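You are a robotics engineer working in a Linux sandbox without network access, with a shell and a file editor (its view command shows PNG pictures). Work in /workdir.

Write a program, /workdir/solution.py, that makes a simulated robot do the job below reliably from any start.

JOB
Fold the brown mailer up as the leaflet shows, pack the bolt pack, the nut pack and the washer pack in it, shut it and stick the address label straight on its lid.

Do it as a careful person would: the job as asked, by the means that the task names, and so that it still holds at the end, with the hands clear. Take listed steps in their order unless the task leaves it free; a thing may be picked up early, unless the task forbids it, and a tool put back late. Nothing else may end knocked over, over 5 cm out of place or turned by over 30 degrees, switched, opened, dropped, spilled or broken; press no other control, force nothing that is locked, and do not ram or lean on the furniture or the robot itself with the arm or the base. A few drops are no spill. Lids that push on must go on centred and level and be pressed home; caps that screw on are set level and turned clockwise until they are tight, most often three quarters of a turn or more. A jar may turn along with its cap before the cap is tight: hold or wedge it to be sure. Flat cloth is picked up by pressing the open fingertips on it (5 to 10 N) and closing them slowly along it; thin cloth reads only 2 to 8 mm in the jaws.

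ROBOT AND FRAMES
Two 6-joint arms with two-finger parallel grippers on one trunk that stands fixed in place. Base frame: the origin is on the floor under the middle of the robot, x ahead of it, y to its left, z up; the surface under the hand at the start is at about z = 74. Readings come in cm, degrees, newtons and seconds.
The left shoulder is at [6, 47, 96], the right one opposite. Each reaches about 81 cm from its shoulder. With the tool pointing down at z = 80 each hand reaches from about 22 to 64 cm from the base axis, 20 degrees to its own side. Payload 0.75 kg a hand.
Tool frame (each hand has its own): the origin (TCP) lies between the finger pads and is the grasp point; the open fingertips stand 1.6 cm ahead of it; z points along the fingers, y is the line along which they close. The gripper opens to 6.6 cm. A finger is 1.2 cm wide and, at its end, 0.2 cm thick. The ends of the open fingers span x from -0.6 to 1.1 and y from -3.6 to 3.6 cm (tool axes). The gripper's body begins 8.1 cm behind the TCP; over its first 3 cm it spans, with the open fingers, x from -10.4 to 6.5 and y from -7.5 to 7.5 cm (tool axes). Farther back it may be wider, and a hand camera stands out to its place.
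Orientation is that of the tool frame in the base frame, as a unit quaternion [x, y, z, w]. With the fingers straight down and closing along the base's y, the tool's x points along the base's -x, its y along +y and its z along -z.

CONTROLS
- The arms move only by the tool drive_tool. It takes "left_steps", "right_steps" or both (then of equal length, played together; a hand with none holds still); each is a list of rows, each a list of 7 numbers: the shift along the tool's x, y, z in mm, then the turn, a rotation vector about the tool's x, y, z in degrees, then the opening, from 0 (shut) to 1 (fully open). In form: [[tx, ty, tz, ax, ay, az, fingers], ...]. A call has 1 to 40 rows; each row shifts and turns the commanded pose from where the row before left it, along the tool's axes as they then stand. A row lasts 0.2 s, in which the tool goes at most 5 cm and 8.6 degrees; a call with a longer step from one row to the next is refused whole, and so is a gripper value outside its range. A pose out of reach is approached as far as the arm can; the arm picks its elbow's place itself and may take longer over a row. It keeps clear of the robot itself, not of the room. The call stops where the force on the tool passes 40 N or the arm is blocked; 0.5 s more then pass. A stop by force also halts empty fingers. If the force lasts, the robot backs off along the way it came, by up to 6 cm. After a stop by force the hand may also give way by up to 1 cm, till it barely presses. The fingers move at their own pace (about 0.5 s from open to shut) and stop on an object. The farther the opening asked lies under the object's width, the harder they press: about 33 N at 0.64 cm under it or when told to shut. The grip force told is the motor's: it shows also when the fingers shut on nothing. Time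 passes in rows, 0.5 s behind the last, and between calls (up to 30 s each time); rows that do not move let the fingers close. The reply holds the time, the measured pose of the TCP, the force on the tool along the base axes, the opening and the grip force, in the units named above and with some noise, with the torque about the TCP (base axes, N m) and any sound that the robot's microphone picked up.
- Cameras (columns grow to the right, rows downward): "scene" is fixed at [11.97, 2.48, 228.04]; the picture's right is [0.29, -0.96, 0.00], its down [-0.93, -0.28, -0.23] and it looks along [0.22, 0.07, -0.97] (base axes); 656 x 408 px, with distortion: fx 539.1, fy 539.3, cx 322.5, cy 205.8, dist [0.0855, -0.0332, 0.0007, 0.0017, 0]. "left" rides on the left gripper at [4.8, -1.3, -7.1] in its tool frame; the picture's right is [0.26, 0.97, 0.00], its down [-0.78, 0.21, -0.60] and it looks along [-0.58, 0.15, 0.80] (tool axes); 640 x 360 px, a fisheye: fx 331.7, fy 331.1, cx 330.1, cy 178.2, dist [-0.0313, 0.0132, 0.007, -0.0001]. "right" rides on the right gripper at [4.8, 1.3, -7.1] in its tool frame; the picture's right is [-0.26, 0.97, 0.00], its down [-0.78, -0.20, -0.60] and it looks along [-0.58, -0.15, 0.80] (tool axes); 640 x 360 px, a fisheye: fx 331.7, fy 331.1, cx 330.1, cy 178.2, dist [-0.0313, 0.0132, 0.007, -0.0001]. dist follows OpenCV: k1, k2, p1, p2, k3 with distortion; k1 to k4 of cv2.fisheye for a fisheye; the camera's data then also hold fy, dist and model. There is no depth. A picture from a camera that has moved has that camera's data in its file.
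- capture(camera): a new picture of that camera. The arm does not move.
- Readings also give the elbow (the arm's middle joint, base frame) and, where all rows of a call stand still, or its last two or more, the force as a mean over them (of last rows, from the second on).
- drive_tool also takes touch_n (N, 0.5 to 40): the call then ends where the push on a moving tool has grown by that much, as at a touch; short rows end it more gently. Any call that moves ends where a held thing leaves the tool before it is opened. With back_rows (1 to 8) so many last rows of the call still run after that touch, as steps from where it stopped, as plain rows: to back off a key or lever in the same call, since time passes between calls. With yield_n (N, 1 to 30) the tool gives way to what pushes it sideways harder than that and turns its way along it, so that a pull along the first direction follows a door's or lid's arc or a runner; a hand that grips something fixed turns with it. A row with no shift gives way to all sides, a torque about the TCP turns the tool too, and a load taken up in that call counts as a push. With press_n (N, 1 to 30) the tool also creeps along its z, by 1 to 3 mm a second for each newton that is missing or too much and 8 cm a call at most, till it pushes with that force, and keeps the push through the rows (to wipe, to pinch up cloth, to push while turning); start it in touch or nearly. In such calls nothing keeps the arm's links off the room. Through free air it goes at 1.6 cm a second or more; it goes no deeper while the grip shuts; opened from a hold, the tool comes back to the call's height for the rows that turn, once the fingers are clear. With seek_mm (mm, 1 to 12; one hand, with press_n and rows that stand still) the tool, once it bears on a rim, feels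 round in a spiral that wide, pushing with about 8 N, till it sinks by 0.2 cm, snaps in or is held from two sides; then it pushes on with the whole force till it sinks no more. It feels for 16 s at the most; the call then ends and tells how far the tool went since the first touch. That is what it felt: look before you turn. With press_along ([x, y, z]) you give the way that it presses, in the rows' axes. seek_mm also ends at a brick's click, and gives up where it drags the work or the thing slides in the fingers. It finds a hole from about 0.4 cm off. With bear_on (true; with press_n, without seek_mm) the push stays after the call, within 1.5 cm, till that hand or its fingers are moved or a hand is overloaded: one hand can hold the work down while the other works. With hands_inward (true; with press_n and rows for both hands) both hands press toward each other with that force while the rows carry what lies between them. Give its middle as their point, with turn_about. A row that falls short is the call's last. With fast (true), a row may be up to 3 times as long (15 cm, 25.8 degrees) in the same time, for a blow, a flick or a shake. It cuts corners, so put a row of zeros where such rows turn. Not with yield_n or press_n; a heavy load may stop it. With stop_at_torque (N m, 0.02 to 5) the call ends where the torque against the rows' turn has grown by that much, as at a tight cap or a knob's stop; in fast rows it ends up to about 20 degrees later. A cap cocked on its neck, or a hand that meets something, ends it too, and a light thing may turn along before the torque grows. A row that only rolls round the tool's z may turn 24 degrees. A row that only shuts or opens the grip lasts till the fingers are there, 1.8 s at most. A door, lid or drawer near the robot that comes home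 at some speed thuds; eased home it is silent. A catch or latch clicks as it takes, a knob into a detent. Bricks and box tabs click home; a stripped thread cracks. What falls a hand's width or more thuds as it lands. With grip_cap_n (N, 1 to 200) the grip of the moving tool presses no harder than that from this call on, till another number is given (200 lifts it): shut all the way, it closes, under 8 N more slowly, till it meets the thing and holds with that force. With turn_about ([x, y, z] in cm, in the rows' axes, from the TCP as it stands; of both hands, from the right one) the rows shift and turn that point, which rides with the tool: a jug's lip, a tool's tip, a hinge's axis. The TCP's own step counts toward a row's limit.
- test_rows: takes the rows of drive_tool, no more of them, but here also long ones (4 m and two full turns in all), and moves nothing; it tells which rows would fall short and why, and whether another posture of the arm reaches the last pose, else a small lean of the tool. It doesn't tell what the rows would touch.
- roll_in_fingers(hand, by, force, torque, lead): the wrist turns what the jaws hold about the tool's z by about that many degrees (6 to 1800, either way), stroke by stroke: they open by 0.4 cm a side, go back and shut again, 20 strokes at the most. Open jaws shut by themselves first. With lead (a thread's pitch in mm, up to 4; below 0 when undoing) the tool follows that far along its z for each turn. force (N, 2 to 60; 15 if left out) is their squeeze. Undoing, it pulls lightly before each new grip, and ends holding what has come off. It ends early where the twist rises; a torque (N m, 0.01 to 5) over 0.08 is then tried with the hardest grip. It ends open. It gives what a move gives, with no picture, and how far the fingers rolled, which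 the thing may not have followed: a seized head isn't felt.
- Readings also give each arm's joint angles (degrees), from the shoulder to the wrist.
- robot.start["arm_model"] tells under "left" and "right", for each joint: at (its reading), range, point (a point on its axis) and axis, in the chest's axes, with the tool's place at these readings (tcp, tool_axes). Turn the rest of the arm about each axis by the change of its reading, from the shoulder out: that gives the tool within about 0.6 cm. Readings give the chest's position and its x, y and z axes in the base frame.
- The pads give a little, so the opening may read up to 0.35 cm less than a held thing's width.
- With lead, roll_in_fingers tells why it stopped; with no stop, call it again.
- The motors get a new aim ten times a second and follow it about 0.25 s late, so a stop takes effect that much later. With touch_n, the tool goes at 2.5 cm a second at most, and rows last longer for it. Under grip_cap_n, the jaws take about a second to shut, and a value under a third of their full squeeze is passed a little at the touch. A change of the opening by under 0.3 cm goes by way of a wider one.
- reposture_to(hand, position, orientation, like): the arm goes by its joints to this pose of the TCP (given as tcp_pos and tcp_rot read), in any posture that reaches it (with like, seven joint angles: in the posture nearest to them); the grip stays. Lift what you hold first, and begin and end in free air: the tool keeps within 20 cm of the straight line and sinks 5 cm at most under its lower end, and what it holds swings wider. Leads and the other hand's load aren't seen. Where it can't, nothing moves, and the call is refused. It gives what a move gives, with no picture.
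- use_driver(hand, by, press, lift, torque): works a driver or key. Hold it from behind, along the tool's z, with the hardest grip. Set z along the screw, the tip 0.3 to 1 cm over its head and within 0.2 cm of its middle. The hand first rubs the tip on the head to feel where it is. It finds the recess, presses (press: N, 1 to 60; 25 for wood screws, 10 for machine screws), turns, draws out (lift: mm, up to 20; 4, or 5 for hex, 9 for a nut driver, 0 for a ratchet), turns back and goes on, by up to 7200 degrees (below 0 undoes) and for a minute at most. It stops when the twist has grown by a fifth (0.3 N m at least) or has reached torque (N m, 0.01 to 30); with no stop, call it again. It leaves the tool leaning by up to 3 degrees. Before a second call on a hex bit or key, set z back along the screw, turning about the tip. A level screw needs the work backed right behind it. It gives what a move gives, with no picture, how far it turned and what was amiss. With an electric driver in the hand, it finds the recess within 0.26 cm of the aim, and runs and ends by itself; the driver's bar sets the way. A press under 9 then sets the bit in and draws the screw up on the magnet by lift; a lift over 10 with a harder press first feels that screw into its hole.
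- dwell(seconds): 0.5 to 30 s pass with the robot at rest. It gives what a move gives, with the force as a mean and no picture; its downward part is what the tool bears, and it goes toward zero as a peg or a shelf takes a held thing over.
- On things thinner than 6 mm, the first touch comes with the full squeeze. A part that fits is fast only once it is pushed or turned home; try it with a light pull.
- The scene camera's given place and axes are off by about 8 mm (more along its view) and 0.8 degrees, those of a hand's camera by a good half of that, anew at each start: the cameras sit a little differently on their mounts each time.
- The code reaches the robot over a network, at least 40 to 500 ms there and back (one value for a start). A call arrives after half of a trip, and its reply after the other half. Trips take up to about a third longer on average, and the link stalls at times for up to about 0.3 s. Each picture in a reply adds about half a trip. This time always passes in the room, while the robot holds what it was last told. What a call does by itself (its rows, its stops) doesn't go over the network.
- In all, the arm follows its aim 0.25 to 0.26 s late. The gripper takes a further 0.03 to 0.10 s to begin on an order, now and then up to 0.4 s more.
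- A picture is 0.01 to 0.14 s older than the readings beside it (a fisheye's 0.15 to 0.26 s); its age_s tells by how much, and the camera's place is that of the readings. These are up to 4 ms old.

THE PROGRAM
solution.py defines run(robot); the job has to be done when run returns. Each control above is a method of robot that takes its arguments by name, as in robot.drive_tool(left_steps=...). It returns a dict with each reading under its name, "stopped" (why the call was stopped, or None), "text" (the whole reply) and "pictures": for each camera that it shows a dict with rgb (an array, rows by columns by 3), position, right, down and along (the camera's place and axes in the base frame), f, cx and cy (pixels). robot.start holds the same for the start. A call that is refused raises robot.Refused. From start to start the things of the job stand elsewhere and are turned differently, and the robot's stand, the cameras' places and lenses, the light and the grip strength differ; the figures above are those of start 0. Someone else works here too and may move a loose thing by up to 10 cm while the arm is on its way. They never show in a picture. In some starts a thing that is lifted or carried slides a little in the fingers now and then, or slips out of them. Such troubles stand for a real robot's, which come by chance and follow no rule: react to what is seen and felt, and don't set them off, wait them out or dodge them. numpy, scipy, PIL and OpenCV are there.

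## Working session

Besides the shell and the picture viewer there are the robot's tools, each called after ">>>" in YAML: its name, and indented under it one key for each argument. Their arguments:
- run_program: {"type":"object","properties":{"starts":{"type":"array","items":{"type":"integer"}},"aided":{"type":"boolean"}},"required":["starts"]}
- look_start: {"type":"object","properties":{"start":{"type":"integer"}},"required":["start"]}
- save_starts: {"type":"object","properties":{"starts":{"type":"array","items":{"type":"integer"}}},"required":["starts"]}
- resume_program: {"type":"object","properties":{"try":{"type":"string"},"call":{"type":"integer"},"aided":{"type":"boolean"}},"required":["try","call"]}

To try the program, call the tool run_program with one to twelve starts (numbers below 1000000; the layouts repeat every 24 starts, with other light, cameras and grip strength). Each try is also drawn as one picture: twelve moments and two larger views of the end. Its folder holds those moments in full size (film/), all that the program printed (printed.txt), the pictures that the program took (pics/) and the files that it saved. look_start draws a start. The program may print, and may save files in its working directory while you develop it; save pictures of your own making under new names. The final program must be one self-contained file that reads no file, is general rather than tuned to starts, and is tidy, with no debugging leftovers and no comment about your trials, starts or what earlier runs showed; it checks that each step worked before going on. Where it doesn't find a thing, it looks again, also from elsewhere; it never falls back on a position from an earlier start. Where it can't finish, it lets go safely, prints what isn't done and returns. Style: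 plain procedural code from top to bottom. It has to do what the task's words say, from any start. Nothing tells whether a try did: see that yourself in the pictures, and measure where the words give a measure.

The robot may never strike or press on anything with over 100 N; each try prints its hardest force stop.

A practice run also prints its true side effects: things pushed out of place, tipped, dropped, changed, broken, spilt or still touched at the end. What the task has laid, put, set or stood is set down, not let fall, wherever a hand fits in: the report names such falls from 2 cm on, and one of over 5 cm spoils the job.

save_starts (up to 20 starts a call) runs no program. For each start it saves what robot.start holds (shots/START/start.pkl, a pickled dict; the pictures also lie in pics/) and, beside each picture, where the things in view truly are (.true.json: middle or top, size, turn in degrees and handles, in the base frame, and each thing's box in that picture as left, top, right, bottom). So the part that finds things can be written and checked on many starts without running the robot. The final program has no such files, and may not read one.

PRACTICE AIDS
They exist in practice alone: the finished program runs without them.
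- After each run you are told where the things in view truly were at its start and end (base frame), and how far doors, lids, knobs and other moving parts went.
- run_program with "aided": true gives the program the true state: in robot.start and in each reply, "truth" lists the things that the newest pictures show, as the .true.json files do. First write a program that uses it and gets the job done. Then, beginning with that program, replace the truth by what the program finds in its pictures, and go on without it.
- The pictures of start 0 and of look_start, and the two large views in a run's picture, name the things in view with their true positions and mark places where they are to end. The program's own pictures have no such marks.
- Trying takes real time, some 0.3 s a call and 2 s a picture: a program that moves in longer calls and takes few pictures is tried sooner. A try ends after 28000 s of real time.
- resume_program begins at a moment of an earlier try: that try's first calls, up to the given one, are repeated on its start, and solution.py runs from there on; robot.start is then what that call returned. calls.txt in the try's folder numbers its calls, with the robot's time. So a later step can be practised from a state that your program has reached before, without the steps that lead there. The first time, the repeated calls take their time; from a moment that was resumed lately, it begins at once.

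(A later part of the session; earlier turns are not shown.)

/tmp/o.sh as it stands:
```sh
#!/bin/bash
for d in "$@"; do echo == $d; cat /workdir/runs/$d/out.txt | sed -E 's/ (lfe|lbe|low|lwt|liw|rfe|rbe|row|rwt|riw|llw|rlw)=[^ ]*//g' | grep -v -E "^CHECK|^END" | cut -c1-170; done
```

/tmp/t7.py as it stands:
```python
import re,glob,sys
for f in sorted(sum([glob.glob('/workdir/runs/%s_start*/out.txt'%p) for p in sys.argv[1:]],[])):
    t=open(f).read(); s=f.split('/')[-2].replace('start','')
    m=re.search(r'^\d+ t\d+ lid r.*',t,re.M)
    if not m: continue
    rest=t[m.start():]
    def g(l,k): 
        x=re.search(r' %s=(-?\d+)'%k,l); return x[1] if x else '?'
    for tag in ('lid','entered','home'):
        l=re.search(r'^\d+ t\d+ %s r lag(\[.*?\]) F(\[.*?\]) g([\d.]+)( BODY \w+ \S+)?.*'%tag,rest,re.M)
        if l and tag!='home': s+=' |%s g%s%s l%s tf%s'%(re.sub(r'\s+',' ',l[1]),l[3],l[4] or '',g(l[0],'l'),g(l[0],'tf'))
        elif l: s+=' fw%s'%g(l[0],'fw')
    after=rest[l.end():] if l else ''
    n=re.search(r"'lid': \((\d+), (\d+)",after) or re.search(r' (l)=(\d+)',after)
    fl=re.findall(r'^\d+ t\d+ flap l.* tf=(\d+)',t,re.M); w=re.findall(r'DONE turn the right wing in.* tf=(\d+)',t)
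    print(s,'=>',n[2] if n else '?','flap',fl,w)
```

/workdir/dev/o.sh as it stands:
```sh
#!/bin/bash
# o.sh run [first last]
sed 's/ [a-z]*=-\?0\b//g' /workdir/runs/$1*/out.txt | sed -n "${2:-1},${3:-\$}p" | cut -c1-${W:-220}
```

```bash
cd /workdir; cat src/00_head.py src/10_arm.py
```

```text
"""Fold the brown mailer, pack the three packs, shut it and label it.

Lengths are in cm and angles in degrees. The mailer's frame has its origin on the table under the middle
of the mailer's floor, X to the mailer's right, Y toward its lid and Z up.
"""
import re
from contextlib import suppress
from itertools import product

import cv2
import numpy as np
from scipy.ndimage import distance_transform_edt, map_coordinates
from scipy.spatial.transform import Rotation

HANDS = ('left', 'right')
SIGN = {'left': -1, 'right': 1}
OTHER = {'left': 'right', 'right': 'left'}
JOINTS = [0, 1, 3, 4, 5, 6]
EX, EY, EZ = np.eye(3)
FULL_GAP = 6.6
TIP = 1.7                       # fingertips ahead of the TCP
TIP_X = 0.22                    # middle of a fingertip along the tool's x
FRICTION = np.array([0.14, 0.62, 0.34, 0.06, 0.04, 0.22])     # dead band of each joint
GIVE = np.array([1.0, 0.25, 0.22, 1.5, 0.5, 3.0])             # of each joint per N m of load
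SAG = np.array([0.0, 0.17, 0.155, 1.2, 0.4, 0.0])             # of each joint per N m of the arm's weight
TRUNK = (np.array([-10.0, 0, 60]), np.eye(3), np.array([26.5, 60, 23.5]))      # middle, axes and half size

world = {}                      # the robot, its last reply and what is known of the things
arms = {}                       # for each hand: its model, its calibration and its commanded pose


class GiveUp(Exception):
    """The job cannot be finished."""


class Setback(Exception):
    """A move went wrong, and its step is to be tried again."""


class Moved(Exception):
    """A last look showed the thing elsewhere, and the step is to be planned anew."""


# ---------------------------------------------------------------- geometry

def unit(v):
    v = np.asarray(v, float)
    return v / np.linalg.norm(v)


def spin(vector):
    """Rotation matrix of a rotation vector in degrees."""
    return cv2.Rodrigues(np.radians(np.asarray(vector, float)))[0]


def spin_of(matrix):
    return np.degrees(Rotation.from_matrix(matrix).as_rotvec())


def frame(z, y):
    """Axes with this z and with y as near as may be to the one given."""
    z = unit(z)
    y = unit(y - z * (np.asarray(y, float) @ z))
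    return np.column_stack([np.cross(y, z), y, z])


def wrap(angle, period=360.0):
    return (angle + period / 2) % period - period / 2


def sind(angle):
    return np.sin(np.radians(angle))


def cosd(angle):
    return np.cos(np.radians(angle))


def robust_fit(misses, x, spread, scales, centre=None, weight=1.0):
    """Gauss-Newton on misses(x), discounting those beyond each scale in turn; x is held near centre by spread."""
    x = np.array(x, float)
    spread = np.asarray(spread, float)
    centre = x.copy() if centre is None else centre
    steps = np.minimum(0.05 * spread, 0.03)
    for scale in scales:
        now = misses(x)
        J = np.column_stack([(misses(x + step * unit_step) - now) / step for step, unit_step in zip(steps, np.eye(len(x)))])
        change = np.zeros(len(x))
        for _ in range(3):
            weights = weight / scale ** 2 / (1 + ((now + J @ change) / scale) ** 2)
            normal = J.T @ (J * weights[:, None]) + np.diag(spread ** -2.0)
            change = -np.linalg.solve(normal, J.T @ (weights * now) + (x - centre) / spread ** 2)
        x += change
    return x


# ---------------------------------------------------------------- arms

def chain(hand, q):
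    """Joint points, joint axes, TCP and tool axes at the joint angles q."""
    arm = arms[hand]
    turn, shift = np.eye(3), np.zeros(3)
    points, axes = [], []
    for point, axis, angle in zip(arm['points'], arm['axes'], q - arm['at']):
        points.append(turn @ point + shift)
        axes.append(turn @ axis)
        step = spin(axis * angle)
        shift = turn @ (point - step @ point) + shift
        turn = turn @ step
    return np.array(points), np.array(axes), turn @ arm['tcp'] + shift, turn @ arm['tool']


def solve(hand, p, R, q):
    """The joint angles near q that give this pose, or None."""
    q = np.array(q, float)
    for _ in range(60):
        points, axes, now_p, now_R = chain(hand, q)
        error = np.r_[p - now_p, 20 * np.radians(spin_of(R @ now_R.T))]
        if np.linalg.norm(error) < 0.003:
            limits = arms[hand]['limits']
            read = q - arms[hand]['offsets']
            inside = np.all(read > limits[:, 0] + 2) and np.all(read < limits[:, 1] - 2)
            return q if inside and read[2] > 24 else None
        J = np.vstack([np.cross(axes, now_p - points).T, 20 * axes.T])
        step = np.degrees(np.linalg.solve(J.T @ J + 0.05 * np.eye(6), J.T @ error))
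        q += step * min(1.0, 20 / (np.abs(step).max() + 1e-9))
    return None


def sag(hand, q):
    """How far each joint hangs past its command under the arm's own weight."""
    points, axes, p, R = chain(hand, q)
    masses = ((0.4 * points[1] + 0.6 * points[2], 0.8, 2), (0.5 * (points[2] + points[4]), 0.75, 3),
              (0.6 * points[4] + 0.4 * p - 1.2 * R[:, 0], 0.75, 6))
    torque = np.zeros(6)
    for centre, mass, count in masses:
        torque[:count] += np.sum(np.cross(centre - points[:count], -0.098 * mass * EZ) * axes[:count], axis=1)
    return SAG * torque


def read_joints(hand):
    """The joint readings, refined by the finer reading of the TCP."""
    reply = world['reply']
    q = np.array(reply[hand + '_joint angles'], float)[JOINTS]
    points, axes, p, _ = chain(hand, q)
    J = np.radians(np.cross(axes, p - points).T)
    return q + J.T @ np.linalg.solve(J @ J.T + 0.01 * np.eye(3), np.array(reply[hand + '_tcp_pos']) - p)


def joints(hand):
    return read_joints(hand) + arms[hand]['offsets']


def tool_pose(hand):
    """Where the tool truly is."""
    return chain(hand, joints(hand))[2:]


def finger_gap(hand):
    return world['reply'][hand + '_finger_gap']


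def set_up_arms(robot):
    world.clear()
    world.update(robot=robot, reply=robot.start, table=74.0, place=None, packs={}, locked=set(), clicked=False,
                 obstacles={'trunk': TRUNK})
    chest = np.array(robot.start['chest position'], float)
    chest_axes = np.array(robot.start['chest axes'], float)
    for hand in HANDS:
        model = robot.start['arm_model'][hand]
        axes = np.array(model['axis'], float)[JOINTS] @ chest_axes
        arms[hand] = dict(points=np.array(model['point'], float)[JOINTS] @ chest_axes + chest,
                          axes=axes / np.linalg.norm(axes, axis=1, keepdims=True),
                          at=np.array(model['at'], float)[JOINTS], limits=np.array(model['range'], float)[JOINTS],
                          tcp=np.array(model['tcp'], float) @ chest_axes + chest,
                          tool=Rotation.from_matrix((np.array(model['tool_axes']) @ chest_axes).T).as_matrix(),
                          offsets=np.zeros(6), mount=np.zeros(6), bias=np.zeros(6), lead=np.zeros(6), opening=1.0,
                          push=np.zeros(3), held=None, way_back=None)
        arms[hand]['aim'] = read_joints(hand)
    for hand in HANDS:
        reposture(hand, joints(hand))


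def reposture(hand, q, splits=3):
    """Swing the arm straight through its joints' angles to q; a swing that is refused is made in halves."""
    arm, before = arms[hand], dict(arms[hand])
    lead = np.clip(12 * (q - joints(hand)) * FRICTION, -FRICTION, FRICTION)
    arm.update(command=chain(hand, q - arm['offsets'] + lead - sag(hand, q))[2:], aim=q, bias=np.zeros(6), lead=lead, push=np.zeros(3))
    try:
        anchor([hand])
    except world['robot'].Refused as refusal:
        arm.update(before)
        say('refused', hand, before['aim'], q)
        if not splits:
            raise Setback(str(refusal))
        for stop in ((before['aim'] + q) / 2, q):
            reposture(hand, stop, splits - 1)


def anchor(hands):
    """Send the arms to the commanded poses that are on record, so that the record is exact."""
    hands = list(hands)
    for _ in range(8):
        hand = hands.pop(0)
        p, R = arms[hand]['command']
        like = np.insert(arms[hand]['aim'] - arms[hand]['offsets'], 2, 0.0)
        world['reply'] = world['robot'].reposture_to(hand=hand, position=p.tolist(), orientation=Rotation.from_matrix(R).as_quat().tolist(),
                                                     like=like.tolist())
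        if 'left the tool' in (world['reply']['stopped'] or ''):
            hands = [hand, OTHER[hand]]
        elif world['reply']['stopped'] or not hands:
            break
    take_stock()


def take_stock():
    """After a move that was cut short, guess the commanded poses from the readings."""
    reply = world['reply']
    short = [hand for hand in HANDS if reply['stopped'] or hand + ' hand out of reach' in reply['text']]
    for hand in short:
        q = read_joints(hand)
        arms[hand].update(command=chain(hand, q - sag(hand, q))[2:], aim=joints(hand), lead=np.zeros(6), bias=np.zeros(6),
                          push=np.zeros(3))
    if reply['stopped']:
        raise Setback(reply['stopped'])


def give(hand, q, push):
    """How far past q each joint must be sent for the fingertips to push with this force."""
    points, axes, p, R = chain(hand, q)
    return GIVE * (np.cross(axes, p + TIP * R[:, 2] - points) @ push) / 100


def rows_for(hand, route):
    """Rows that take the hand through these (true joint angles, opening, push), allowing for sag and friction,
    and the arm's record after each of them."""
    arm = arms[hand]
    rows, states = [], []
    for q, opening, push in route:
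        change = q - arm['aim']
        arm['lead'] = np.clip(arm['lead'] + 12 * change * FRICTION, -FRICTION, FRICTION)
        goal_p, goal_R = chain(hand, q - arm['offsets'] + arm['lead'] + arm['bias'] + give(hand, q, push) - sag(hand, q))[2:]
        p, R = arm['command']
        shift, turn = R.T @ (goal_p - p), spin_of(R.T @ goal_R)
        shift *= min(1.0, 4.9 / (np.linalg.norm(shift) + 1e-9))
        turn *= min(1.0, 8.4 / (np.linalg.norm(turn) + 1e-9))
        rows.append([*(10 * shift).tolist(), *turn.tolist(), float(np.clip(opening, 0, 1))])
        arm.update(command=(p + R @ shift, R @ spin(turn)), aim=q, opening=opening, push=push)
        states.append(dict(arm))
    return rows, states


def play(routes, **options):
    """Play a route for one hand or for both.

    Card that loses touch with a finger ends a call too; the route then goes on, and the caller checks the grip."""
    length = max(len(route) for route in routes.values())
    routes = {hand: route + route[-1:] * (length - len(route)) for hand, route in routes.items()}
    done = 0
    while done < length:
        played = {hand: rows_for(hand, route[done:done + 40]) for hand, route in routes.items()}
        world['reply'] = world['robot'].drive_tool(**{hand + '_steps': rows for hand, (rows, _) in played.items()}, **options)
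        world['clicked'] |= 'heard: click' in world['reply']['text']
        lost = re.search(r'in row (\d+).*left the tool', world['reply']['text'])
        count = int(lost[1]) if lost else 40
        if lost:
            for hand, (_, states) in played.items():
                arms[hand].update(states[min(count, len(states)) - 1])
            anchor(HANDS)
        else:
            take_stock()
        done += count


def plan(hand, poses, speed=12.0, turn_speed=35.0, start=None):
    """A route along straight lines through the poses (TCP, axes, gap or None, push), at cm/s and degrees/s."""
    q, opening, push = start or standing(hand)
    route = []
    for goal_p, goal_R, gap, goal_push in poses:
        p, R = chain(hand, q)[2:]
        turn = spin_of(R.T @ goal_R)
        first_opening, goal_opening = opening, opening if gap is None else gap / FULL_GAP
        first_push = push
        count = int(np.ceil(max(np.linalg.norm(goal_p - p) / speed, np.linalg.norm(turn) / turn_speed,
                                np.linalg.norm(goal_push - push) / 20, 0.1) / 0.2 - 0.01))
        for k in np.arange(1, count + 1) / count:
            last, q = q, solve(hand, p + k * (goal_p - p), R @ spin(k * turn), q)
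            if q is None or np.abs(q - last).max() > 45:
                raise Setback('the %s hand cannot reach %s' % (hand, np.round(goal_p, 1)))
            opening, push = first_opening + k * (goal_opening - first_opening), first_push + k * (goal_push - first_push)
            route.append((q, opening, push))
    return route


def standing(hand):
    return arms[hand]['aim'], arms[hand]['opening'], arms[hand]['push']


def move(hand, poses, speed=12.0, turn_speed=35.0, **options):
    play({hand: plan(hand, poses, speed, turn_speed)}, **options)


def together(steps, speed):
    """Move both hands in step; each step holds a pose for either hand."""
    routes = {hand: [standing(hand)] for hand in HANDS}
    for step in steps:
        ways = {hand: np.linalg.norm(step[hand][0] - chain(hand, routes[hand][-1][0])[2]) + 1e-3 for hand in HANDS}
        seconds = max(0.4, *(way / speed for way in ways.values()))
        parts = {hand: plan(hand, [step[hand]], ways[hand] / seconds, start=routes[hand][-1]) for hand in HANDS}
        for hand, part in parts.items():
            routes[hand] += part + part[-1:] * (max(map(len, parts.values())) - len(part))
    play({hand: route[1:] for hand, route in routes.items()})


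def wait(seconds):
    world['reply'] = world['robot'].dwell(seconds=seconds)


def lag(hand):
    """How far the TCP lies from where it was sent."""
    return tool_pose(hand)[0] - chain(hand, arms[hand]['aim'])[2]


def settle(hand, tolerance=0.12, tries=3):
    """In free air, trim the command until the hand stands where it was sent."""
    arm = arms[hand]
    for _ in range(tries):
        if np.linalg.norm(lag(hand)) < tolerance:
            return
        error = arm['aim'] - joints(hand)
        lead = np.clip(arm['lead'] + 12 * error * FRICTION, -FRICTION, FRICTION)
        arm['bias'] = np.clip(arm['bias'] + np.where(lead * arm['lead'] > 0, 0.8, 0.4) * error, -2, 2)
        arm['lead'] = lead
        play({hand: [standing(hand)] * 2})
```

```bash
cd /workdir; ls runs | tail -3; /tmp/o.sh $(ls runs|tail -1); ls runs/$(ls runs|tail -1) runs/$(ls runs|tail -1)/pics | tail -30; python3 /tmp/t7.py 069 070 071
```

```text
071_start98
072_start107
073_start107
== 073_start107
[ 42.94   1.65 -88.54] [ 42.81   1.46 -90.21] [-0.44 -0.2   0.1 ] [ 43.53   1.91 -87.91]
472 t888 lid r lag[0.4 0.  0.6] F[2 1 6] g3.22 l lag[ 0.2 -0.2  0. ] F[-2  0 18] g0.26 | ([43.5, 1.9, 74.1], -88.0, 0) fw=90 l=26 tf=110
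before [ 43.41   1.81 -88.88] L [-3.32 -5.34  3.49] R [ 0.51  0.06 12.12] 0.22 2.92 {'front': 85.7, 'lid': 26.8, 'flap': 118.9, 'left wing': 95.8}
unloaded [ 43.37   1.81 -88.95] L [-3.33 -5.42  3.47] R [ 0.49  0.01 12.02] 0.22 2.85 {'front': 85.3, 'lid': 27.4, 'flap': 121.5, 'left wing': 95.8}
1.2 [ 43.02   1.81 -89.96] L [-3.39 -5.52  3.45] R [ 0.54 -0.11 11.79] 1.22 2.81 {'front': 85.3, 'lid': 26.5, 'flap': 128.0, 'left wing': 95.8}
2.5 [ 42.94   1.84 -92.2 ] L [-3.35 -5.63  3.44] R [ 0.54 -0.12 11.76] 2.52 2.92 {'front': 85.3, 'lid': 25.3, 'flap': 127.9, 'left wing': 95.9}
back [ 42.36   1.87 -94.96] L [-4.55 -5.64  4.1 ] R [ 0.61 -0.21 11.67] 2.52 2.96 {'front': 85.3, 'lid': 21.6, 'flap': 133.1, 'left wing': 95.9}
back [ 41.99   1.93 -95.13] L [-5.63 -5.72  5.11] R [ 0.5  -0.23 11.68] 2.52 3.0 {'front': 85.3, 'lid': 18.8, 'flap': 135.5, 'left wing': 95.9}
back [ 41.67   1.91 -96.12] L [-6.71 -5.78  6.16] R [ 0.49 -0.26 11.64] 2.52 3.0 {'front': 85.3, 'lid': 16.4, 'flap': 137.5, 'left wing': 95.9}
back [ 41.67   1.91 -96.12] L [-7.88 -5.72  7.14] R [ 0.5  -0.27 11.63] 2.52 3.0 {'front': 85.3, 'lid': 16.4, 'flap': 137.4, 'left wing': 95.9}
back [ 41.69   1.9  -95.98] L [-8.99 -5.77  8.21] R [ 0.49 -0.28 11.63] 2.52 3.0 {'lid': 16.5, 'flap': 137.4, 'left wing': 95.9}
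runs/073_start107:
calls.txt
film
film.png
log.pkl
out.txt
pics
printed.txt
solution.py

runs/073_start107/pics:
521_right.json
521_right.png
539_left.json
539_left.png
541_right.json
541_right.png
069_1 |[0.6 0.2 0.9] g3.12 l25 tf107 |[-0. 0.2 -0.1] g3.08 l73 tf110 fw86 => 92 flap ['110'] []
069_11 |[0.3 0.1 0.6] g3.20 l26 tf110 |[-0.3 0.1 -0.2] g3.12 l75 tf105 fw85 => 93 flap ['111'] []
069_16 |[0.3 0.1 0.7] g3.16 l29 tf102 |[-0.3 0.4 0.1] g3.10 l73 tf98 fw85 => 92 flap ['112'] []
069_17 |[0.2 0. 0.5] g3.43 l29 tf98 |[-0.3 0.1 -0.1] g3.08 l73 tf99 fw85 => 92 flap ['112'] []
069_2 |[0.3 0.1 0.4] g3.00 l32 tf108 |[-0.1 0.3 -0.2] g3.10 l73 tf121 fw86 => 91 flap ['110'] []
069_4 |[0.3 0.1 0.7] g3.11 l30 tf104 |[-0.5 0.3 0. ] g3.05 l76 tf76 fw86 => 71 flap ['111'] []
069_5 |[0.4 0.1 0.8] g2.95 l27 tf106 |[-0.1 0.4 -0. ] g3.01 l74 tf98 fw85 => 92 flap ['110'] []
069_6 |[0.3 0.3 0.8] g3.12 l28 tf100 |[-0.3 0.6 -0. ] g3.06 l75 tf78 fw85 => 69 flap ['112'] []
069_8 |[0.3 0.1 0.6] g3.38 l28 tf102 |[-0.2 0.2 -0.2] g3.02 l75 tf97 fw85 => 92 flap ['110'] []
070_10 |[0.4 0.3 0.9] g2.21 l29 tf116 |[ 0.1 0.2 -0. ] g2.52 l72 tf131 fw86 => 92 flap ['112'] []
070_12 |[0.7 0.1 1.5] g2.53 l24 tf105 |[-0.3 0.2 -0.1] g2.42 l74 tf115 fw85 => 92 flap ['112'] []
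070_14 |[0.6 0.1 0.9] g2.52 l25 tf118 |[-0.1 0.4 -0.1] g2.54 l74 tf120 fw85 => 92 flap ['112'] []
070_15 |[0.3 0.2 0.8] g2.51 l28 tf115 |[-0.3 -0.1 -0.3] g2.53 l76 tf110 fw85 => 92 flap ['111'] []
070_18 |[-0. 0.4 0.9] g2.42 l30 tf108 |[-0.3 0.3 0. ] g2.48 l74 tf97 fw84 => 92 flap ['112'] []
070_19 |[0.7 0. 1.1] g2.48 l24 tf114 |[-0.1 0.4 0.1] g2.55 l72 tf117 fw85 => 92 flap ['111'] []
070_20 |[0.7 0.2 1. ] g2.51 l25 tf116 |[ 0.1 0.6 -0. ] g2.57 l74 tf118 fw85 => 91 flap ['112'] []
070_21 |[ 0.5 -0. 0.9] g2.33 l27 tf121 |[ 0.1 -0. -0. ] g2.58 l74 tf123 fw85 => 91 flap ['111'] []
070_22 |[ 0.3 -0. 0.9] g2.50 l26 tf118 |[-0.1 0.1 -0.1] g2.57 l74 tf120 fw85 => 92 flap ['110'] []
070_23 |[0.2 0.3 0.9] g2.45 l29 tf107 |[-0.4 0.6 -0. ] g2.50 l75 tf98 fw85 => 92 flap ['111'] []
070_7 |[0.4 0.1 1. ] g2.31 l27 tf116 |[-0.3 0.3 0.1] g2.50 l73 tf125 fw86 => 92 flap ['110'] []
071_105 |[ 0.6 -0.2 0.8] g2.70 l25 tf123 |[-0. 0.2 0.1] g2.47 l70 tf144 fw85 => 74 flap ['110'] []
071_107 |[0.4 0. 1. ] g1.70 l30 tf124 |[-0.1 0.2 0.1] g2.00 l71 tf152 fw85 => 76 flap ['110'] []
071_109 |[0.3 0.2 0.8] g2.27 l28 tf120 |[-0.3 0.1 -0. ] g2.50 l74 tf120 fw87 => 92 flap ['111'] []
071_96 |[0.6 0.3 0.3] g2.44 l26 tf131 |[0.4 0.8 0.2] g2.58 l68 tf138 fw86 => 75 flap ['113'] []
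071_98 |[0.2 0.1 1.2] g2.48 l26 tf107 |[-0.3 0.3 0. ] g2.48 l74 tf106 fw85 => 92 flap ['111'] []
```

```bash
cd /workdir; cat src/40_model.py src/50_travel.py
```

```text
# ---------------------------------------------------------------- the mailer as hinged panels

def panel_table():
    """Each panel: its parent, a point on its crease, the crease's axis and its corners in the flat blank."""
    def both(half):
        return half + [(-x, y) for x, y in half[::-1]]

    table = {'floor': (None, (0, 0), (0, 0), both([(8.58, -5.15), (8.58, 5.15)])),
             'front': ('floor', (0, -5.15), (-1, 0), both([(8.25, -10.15), (8.25, -5.15)])),
             'back': ('floor', (0, 5.15), (1, 0), both([(8.25, 5.15), (8.25, 10.15)])),
             'lid': ('back', (0, 10.15), (1, 0), both([(7.5, 10.15), (7.5, 20.15)])),
             'flap': ('lid', (0, 20.15), (1, 0), both([(7.07, 20.15), (7.07, 22.7), (6.85, 23.4), (6.4, 24.0), (5.8, 24.37), (5.1, 24.5)]))}
    ear = [(8.25, 5.45), (12.55, 5.45), (12.92, 5.9), (12.92, 8.4), (10.5, 9.8), (8.25, 9.97)]
    wing = [(7.47, 10.25), (8.2, 10.45), (8.9, 10.87), (9.7, 11.6), (10.6, 12.9), (11.25, 14.0), (11.6, 14.85), (11.6, 18.13), (7.47, 19.47)]
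    for side, s in (('left', -1), ('right', 1)):
        for name, parent, crease, corners in (
                (' front ear', 'front', 8.24, [(x, -y) for x, y in ear]), (' back ear', 'back', 8.24, ear), (' wing', 'lid', 7.47, wing),
                (' outer', 'floor', 8.58, [(8.58, -5.32), (13.58, -5.32), (13.58, 5.32), (8.58, 5.32)]),
                (' top', side + ' outer', 13.58, [(13.58, -4.92), (14.26, -4.92), (14.26, 4.92), (13.58, 4.92)]),
                (' inner', side + ' top', 14.26, [(14.26, -4.88), (19.05, -4.62), (19.05, 4.62), (14.26, 4.88)])):
            table[side + name] = (parent, (s * crease, 0), (0, -s), [(s * x, y) for x, y in corners])
    panels = {}
    for name, (parent, point, axis, corners) in table.items():
        corners = np.array(corners, float)
        along = np.roll(corners, -1, axis=0) - corners
        out = np.c_[along[:, 1], -along[:, 0]] / np.linalg.norm(along, axis=1, keepdims=True)
        out *= np.sign(out[0] @ (corners[0] - corners.mean(axis=0)))
        panels[name] = dict(parent=parent, point=np.r_[point, CARD / 2], axis=np.r_[axis, 0.0], corners=corners, out=out,
                            reach=np.sum(out * corners, axis=1))
    return panels


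PANELS = panel_table()
CREASES = list(PANELS)[1:]


def folded(angles):
    """For each panel, the turn and shift from the flat blank to the mailer's frame."""
    frames = {'floor': (np.eye(3), np.zeros(3))}
    for name in CREASES:
        panel = PANELS[name]
        R, p = frames[panel['parent']]
        turn = spin(angles[name] * panel['axis'])
        frames[name] = (R @ turn, p + R @ (panel['point'] - turn @ panel['point']))
    return frames


def on_panel(name, point, **changes):
    """Where a point of the flat blank lies in the mailer's frame, with some creases at other angles."""
    R, p = folded({**world['angles'], **changes})[name]
    return R @ np.asarray(point, float) + p


def mailer_pose(place=None):
    place = world['place'] if place is None else place
    return spin(place[2] * EZ), np.array([place[0], place[1], world['table']])


def panel_distances(points, angles=None):
    """How far each point of the base frame lies from each panel."""
    R, p = mailer_pose()
    points = (points - p) @ R
    distances = {}
    for name, (R, p) in folded(angles or world['angles']).items():
        flat = (points - p) @ R
        beside = np.maximum(np.max(flat[:, :2] @ PANELS[name]['out'].T - PANELS[name]['reach'], axis=1), 0)
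        distances[name] = np.hypot(beside, flat[:, 2] - CARD / 2) - CARD / 2
    return distances


# ---------------------------------------------------------------- room for the arms

FINGER_BALLS = np.array([(x, (inner + outer) / 2, z, (outer - inner) / 2) for z, low, high, inner, outer in (
    (1.5, -0.15, 0.6, 0.0, 0.3), (0.9, -0.3, 0.6, 0.05, 0.55), (0.1, -0.45, 0.6, 0.1, 0.85), (-0.9, -0.7, 0.65, 0.2, 1.3),
    (-2.1, -0.95, 0.7, 0.3, 1.75), (-3.7, -1.4, 0.8, 0.45, 2.3), (-5.3, -1.65, 1.45, 0.6, 2.5), (-6.8, -0.9, 0.9, 0.6, 2.5))
    for x in (low, (low + high) / 2, high)])
BODY_BALLS = np.array([(x, y, -8.7, 1.4) for x in (-0.7, 0.7) for y in np.linspace(-6.1, 6.1, 8)]
                      + [(x, y, -10.7, 2.5) for x in (-1.4, 0.3) for y in (-1.2, 1.2)]
                      + [(-5.5, 0, -11.5, 2.5), (-8.1, 0, -11.5, 2.5), (0, 0, -15, 3.8), (0, 0, -18, 4), (0, 0, -21, 4)])
TIP_BALLS = np.r_[0:12, len(FINGER_BALLS):len(FINGER_BALLS) + 12]


def arm_balls(hand, q, gap):
    """Balls that fill the fingers, the gripper and the forearm: their middles and radii."""
    points, _, p, R = chain(hand, q)
    finger = FINGER_BALLS + [0, gap / 2, 0, 0]
    balls = np.vstack([finger, finger * [1, -1, 1, 1], BODY_BALLS, [(5.2, 1.3 * SIGN[hand], -8.4, 1.7), (3.2, 0, -9.5, 1.5)]])
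    forearm = np.linspace(points[4], points[2], 8)[1:]
    return np.vstack([balls[:, :3] @ R.T + p, forearm]), np.r_[balls[:, 3], np.full(len(forearm), 3.8)]


def obstacle_distances(points):
    return {name: np.linalg.norm(np.maximum(np.abs((points - middle) @ axes) - half, 0), axis=1)
            for name, (middle, axes, half) in world['obstacles'].items()}


def clear_of_obstacles(hand, q, gap):
    centres, radii = arm_balls(hand, q, gap)
    return all(np.min(values - radii) > (2.7 if name == 'trunk' else 0.3) for name, values in obstacle_distances(centres).items())


def arms_apart(left, right):
    (a, a_radii), (b, b_radii) = arm_balls('left', left, 0.0), arm_balls('right', right, 0.0)
    return np.min(np.linalg.norm(a[:, None] - b, axis=2) - a_radii[:, None] - b_radii)


def room(hand, q, gap, tips=True, angles=None):
    """The least distance of an arm from the things round it, and which thing that is."""
    centres, radii = arm_balls(hand, q, gap)
    other_centres, other_radii = arm_balls(OTHER[hand], arms[OTHER[hand]]['aim'], arms[OTHER[hand]]['opening'] * FULL_GAP)
    distances = {} if world['place'] is None else panel_distances(centres, angles)
    distances['table'] = centres[:, 2] - world['table']
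    distances.update(obstacle_distances(centres))
    if not tips:
        for values in distances.values():
            values[TIP_BALLS] = 99
    distances['other arm'] = np.min(np.linalg.norm(centres[:, None] - other_centres, axis=2) - other_radii, axis=1)
    return min((np.min(values - radii), name) for name, values in distances.items())


# ---------------------------------------------------------------- travel through free air

NO_PUSH = np.zeros(3)


def postures(hand, p, R):
    """All sets of joint angles, elbow up, that give this pose."""
    wrist = p - 20 * R[:, 2]
    out = wrist - arms[hand]['points'][0]
    q = np.array([SIGN[hand] * np.degrees(np.arctan2(out[1], out[0])), 20.0, 90.0, 0, 0, 0])
    for _ in range(8):
        points, axes, _, straight = chain(hand, q)
        J = np.cross(axes[:3], points[4] - points[:3]).T
        q[:3] += np.clip(np.degrees(np.linalg.solve(J.T @ J + np.eye(3), J.T @ (wrist - points[4]))), -25, 25)
    basis = frame(np.cross(axes[3], axes[4]), axes[4])
    turn = basis.T @ R @ straight.T @ basis
    roll, bend = np.degrees(np.arctan2(turn[1, 0], -turn[2, 0])), np.degrees(np.arccos(np.clip(turn[0, 0], -1, 1)))
    twist = np.degrees(np.arctan2(turn[0, 1], turn[0, 2])) * np.sign(axes[5] @ axes[3])
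    found = [solve(hand, p, R, np.r_[q[:3], wrap(roll + flip), sign * bend, wrap(twist + flip)]) for flip, sign in ((0, 1), (180, -1))]
    return [q for q in found if q is not None]


def home(hand):
    return np.array([25.0, -5, 95, 0, 85, 0]) + arms[hand]['offsets']


def swing_room(hand, first, last, gap):
    """The least room along a swing of the joints, less at its ends than is asked in its middle."""
    travel = np.abs(last - first) @ [1.0, 1.0, 0.9, 0.5, 0.5, 0.25]
    shares = np.linspace(0, 1, int(travel / 2.5) + 3)[1:-1]
    least = 99
    for k in shares[np.argsort(np.abs(shares - 0.5))]:
        least = min(least, room(hand, first + k * (last - first), gap)[0] + max(0.0, 1.7 - 0.15 * travel * min(k, 1 - k)))
        if least < 0:
            break
    return least


def way_to(hand, goal, gap):
    """Postures through which the arm swings to the goal with room to spare."""
    start = arms[hand]['aim']
    up, back = np.array([0, -16, 4, 0, 0, 0]), np.array([-18, -22, 14, 0, 0, 0])
    ways = [[], [(start + goal) / 2 + up], [start + up, goal + up], [start + back, goal + back], [start + up, goal + back],
            [start + back, goal + up], [start + 2 * up, goal + 2 * up], [start + up, home(hand), goal + up],
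            [start + back, home(hand), goal + back]]
    dice = np.random.default_rng(0)
    ways += [[end + dice.normal(size=6) * [12, 8, 10, 12, 12, 12] + up for end in (start, goal)] for _ in range(25)]
    for way in ways:
        if all(swing_room(hand, a, b, gap) > 2.0 for a, b in zip([start] + way, way + [goal])):
            return way + [goal]
    return None


def swing_to(hand, goal, gap=None):
    """Swing the arm to these joint angles, round whatever is in the way. Returns whether there was a way."""
    let_wall_go(hand)
    gap = arms[hand]['opening'] * FULL_GAP if gap is None else gap
    way = way_to(hand, goal, max(gap, arms[hand]['opening'] * FULL_GAP))
    if way is None:
        return False
    if abs(gap - arms[hand]['opening'] * FULL_GAP) > 0.01:
        play({hand: [(arms[hand]['aim'], gap / FULL_GAP, NO_PUSH)]})
    for q in way:
        reposture(hand, q)
    return True


def fit_postures(hand, poses):
    """The postures at the first pose from which the hand can follow the other poses, the best first."""
    rated = []
    for q in postures(hand, *poses[0][:2]):
        try:
            first = (q, (poses[0][2] or 0.0) / FULL_GAP, NO_PUSH)
            route = [first] + plan(hand, poses[1:], 15, 40, start=first)
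        except Setback:
            continue
        if all(clear_of_obstacles(hand, step, opening * FULL_GAP) for step, opening, _ in route):
            bend = min(abs(step[4]) for step, _, _ in route)
            rated.append((np.abs(q - arms[hand]['aim']).max() + 0.5 * abs(q[3]) + 10 * max(0, 20 - bend), q))
    return [q for _, q in sorted(rated, key=lambda pair: pair[0])]


def approach(hand, poses):
    """Travel to the first of these poses, in a posture from which the others can be reached."""
    for q in fit_postures(hand, poses):
        if swing_to(hand, q, poses[0][2]):
            return
    raise Setback('the %s hand finds no way to %s' % (hand, np.round(poses[0][0], 1)))


def go_home(hand):
    if not swing_to(hand, home(hand)):
        raise Setback('the %s arm finds no way back' % hand)


def share_in_sight(hand, local):
    """The share of these points, given in the tool's frame, that the hand's camera shows past the open fingers."""
    eye, axes = camera_on_tool(hand)
    rays = (local - eye) @ axes
    rays /= np.linalg.norm(rays, axis=1, keepdims=True)
    finger = FINGER_BALLS + [0, FULL_GAP / 2, 0, 0]
    balls = np.vstack([finger, finger * [1, -1, 1, 1]])
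    past = np.linalg.norm(np.cross(rays[:, None], (balls[:, :3] - eye) @ axes), axis=2) > balls[:, 3] + 0.25
    return np.mean(past.all(axis=1) & (np.abs(rays[:, 1]) < 0.46) & (rays[:, 2] > 0.62))


def camera_on_tool(hand):
    s = SIGN[hand]
    return np.array([4.8, 1.3 * s, -7.1]), frame([-0.58, -0.15 * s, 0.8], [-0.78, -0.2 * s, -0.6])


def look_from(hand, eye, points, others=()):
    """A picture of the points taken from this spot, or from one nearer to the arm's shoulder.

    The arm keeps well away from the other one, also from the postures named that the other one is about to take."""
    shoulder, target, (lens, mount) = arms[hand]['points'][0], points.mean(axis=0), camera_on_tool(hand)

    def roomy(q):
        pairs = [{hand: q, OTHER[hand]: other} for other in (arms[OTHER[hand]]['aim'], *others)]
        return room(hand, q, FULL_GAP)[0] > 2.0 and clear_of_obstacles(hand, q, FULL_GAP) and all(arms_apart(**pair) > 5 for pair in pairs)

    for nearer in (0, 6, 12):
        spot, choices = eye + nearer * unit((shoulder - eye) * [1, 1, 0]) + 0.4 * nearer * EZ, []
        for roll, dip in product(range(0, 360, 40), (0, 9)):
            R = frame(target - spot, EX + 0.1 * EY) @ spin(roll * EZ) @ spin(-dip * EX) @ mount.T
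            hidden = 1 - share_in_sight(hand, (points - spot) @ R + lens)
            choices += [(np.abs(q - arms[hand]['aim']) @ [1, 1, 1, 0.7, 0.7, 0.5] + 0.3 * abs(q[3]) + 500 * hidden, q)
                        for q in postures(hand, spot - R @ lens, R)]
        for _, q in sorted(choices, key=lambda choice: choice[0]):
            if roomy(q) and swing_to(hand, q, FULL_GAP):
                return look(hand)
    raise Setback('the %s camera cannot get a view of %s' % (hand, np.round(target)))


def look_down(hand, spot, height, radius):
    """A picture of what lies round a spot, taken from this high above it and a little nearer to the robot."""
    ring = np.array([spin(turn * EZ) @ [k * radius, 0, 0] for turn in range(0, 360, 30) for k in (0.4, 1)])
    return look_from(hand, spot + height * (EZ - 0.15 * EX), spot + ring)


def in_base(point):
    """A point of the mailer's frame in the base frame."""
    axes, origin = mailer_pose()
    return origin + axes @ np.asarray(point, float)


def at(R, point, where, gap=None, push=NO_PUSH, place=None):
    """The pose in which a point of the tool lies at `where`; the axes, place and push are in the mailer's frame."""
    turn, origin = mailer_pose(place)
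    return origin + turn @ (np.asarray(where, float) - R @ point), turn @ R, gap, turn @ np.asarray(push, float)


def where_is(hand, point):
    """Where a point of the tool is, in the mailer's frame."""
    (p, R), (turn, origin) = tool_pose(hand), mailer_pose()
    return (p + R @ point - origin) @ turn


def fingertip(y=0.0):
    return np.array([TIP_X, y, TIP])


def backed(pose, by, gap=None):
    """The pose drawn back along the fingers."""
    return pose[0] - by * pose[1][:, 2], pose[1], pose[2] if gap is None else gap, NO_PUSH


def raised(pose, by, gap=None):
    return pose[0] + by * EZ, pose[1], pose[2] if gap is None else gap, NO_PUSH


def pointing(hand, azimuth, elevation, roll):
    """Tool axes in the mailer's frame. The hand comes in from its own side, `azimuth` round toward the front and
    `elevation` above the table. At roll 0 its camera is on top; at roll 90 it is on the side of the lid."""
    z = -np.array([SIGN[hand] * cosd(azimuth) * cosd(elevation), -sind(azimuth) * cosd(elevation), sind(elevation)])
    level = np.array([-sind(azimuth) * SIGN[hand], -cosd(azimuth), 0]) * SIGN[hand]
    return frame(z, -level) @ spin(SIGN[hand] * roll * EZ)


def lowest_tip(R, gap):
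    """The corner of the fingertips that touches the table first."""
    corners = np.array([(x, s * (gap / 2 + 0.1), TIP) for x in (-0.28, 0.72) for s in (-1, 1)])
    heights = corners @ R[2]
    return corners[heights < heights.min() + 0.08].mean(axis=0)
```

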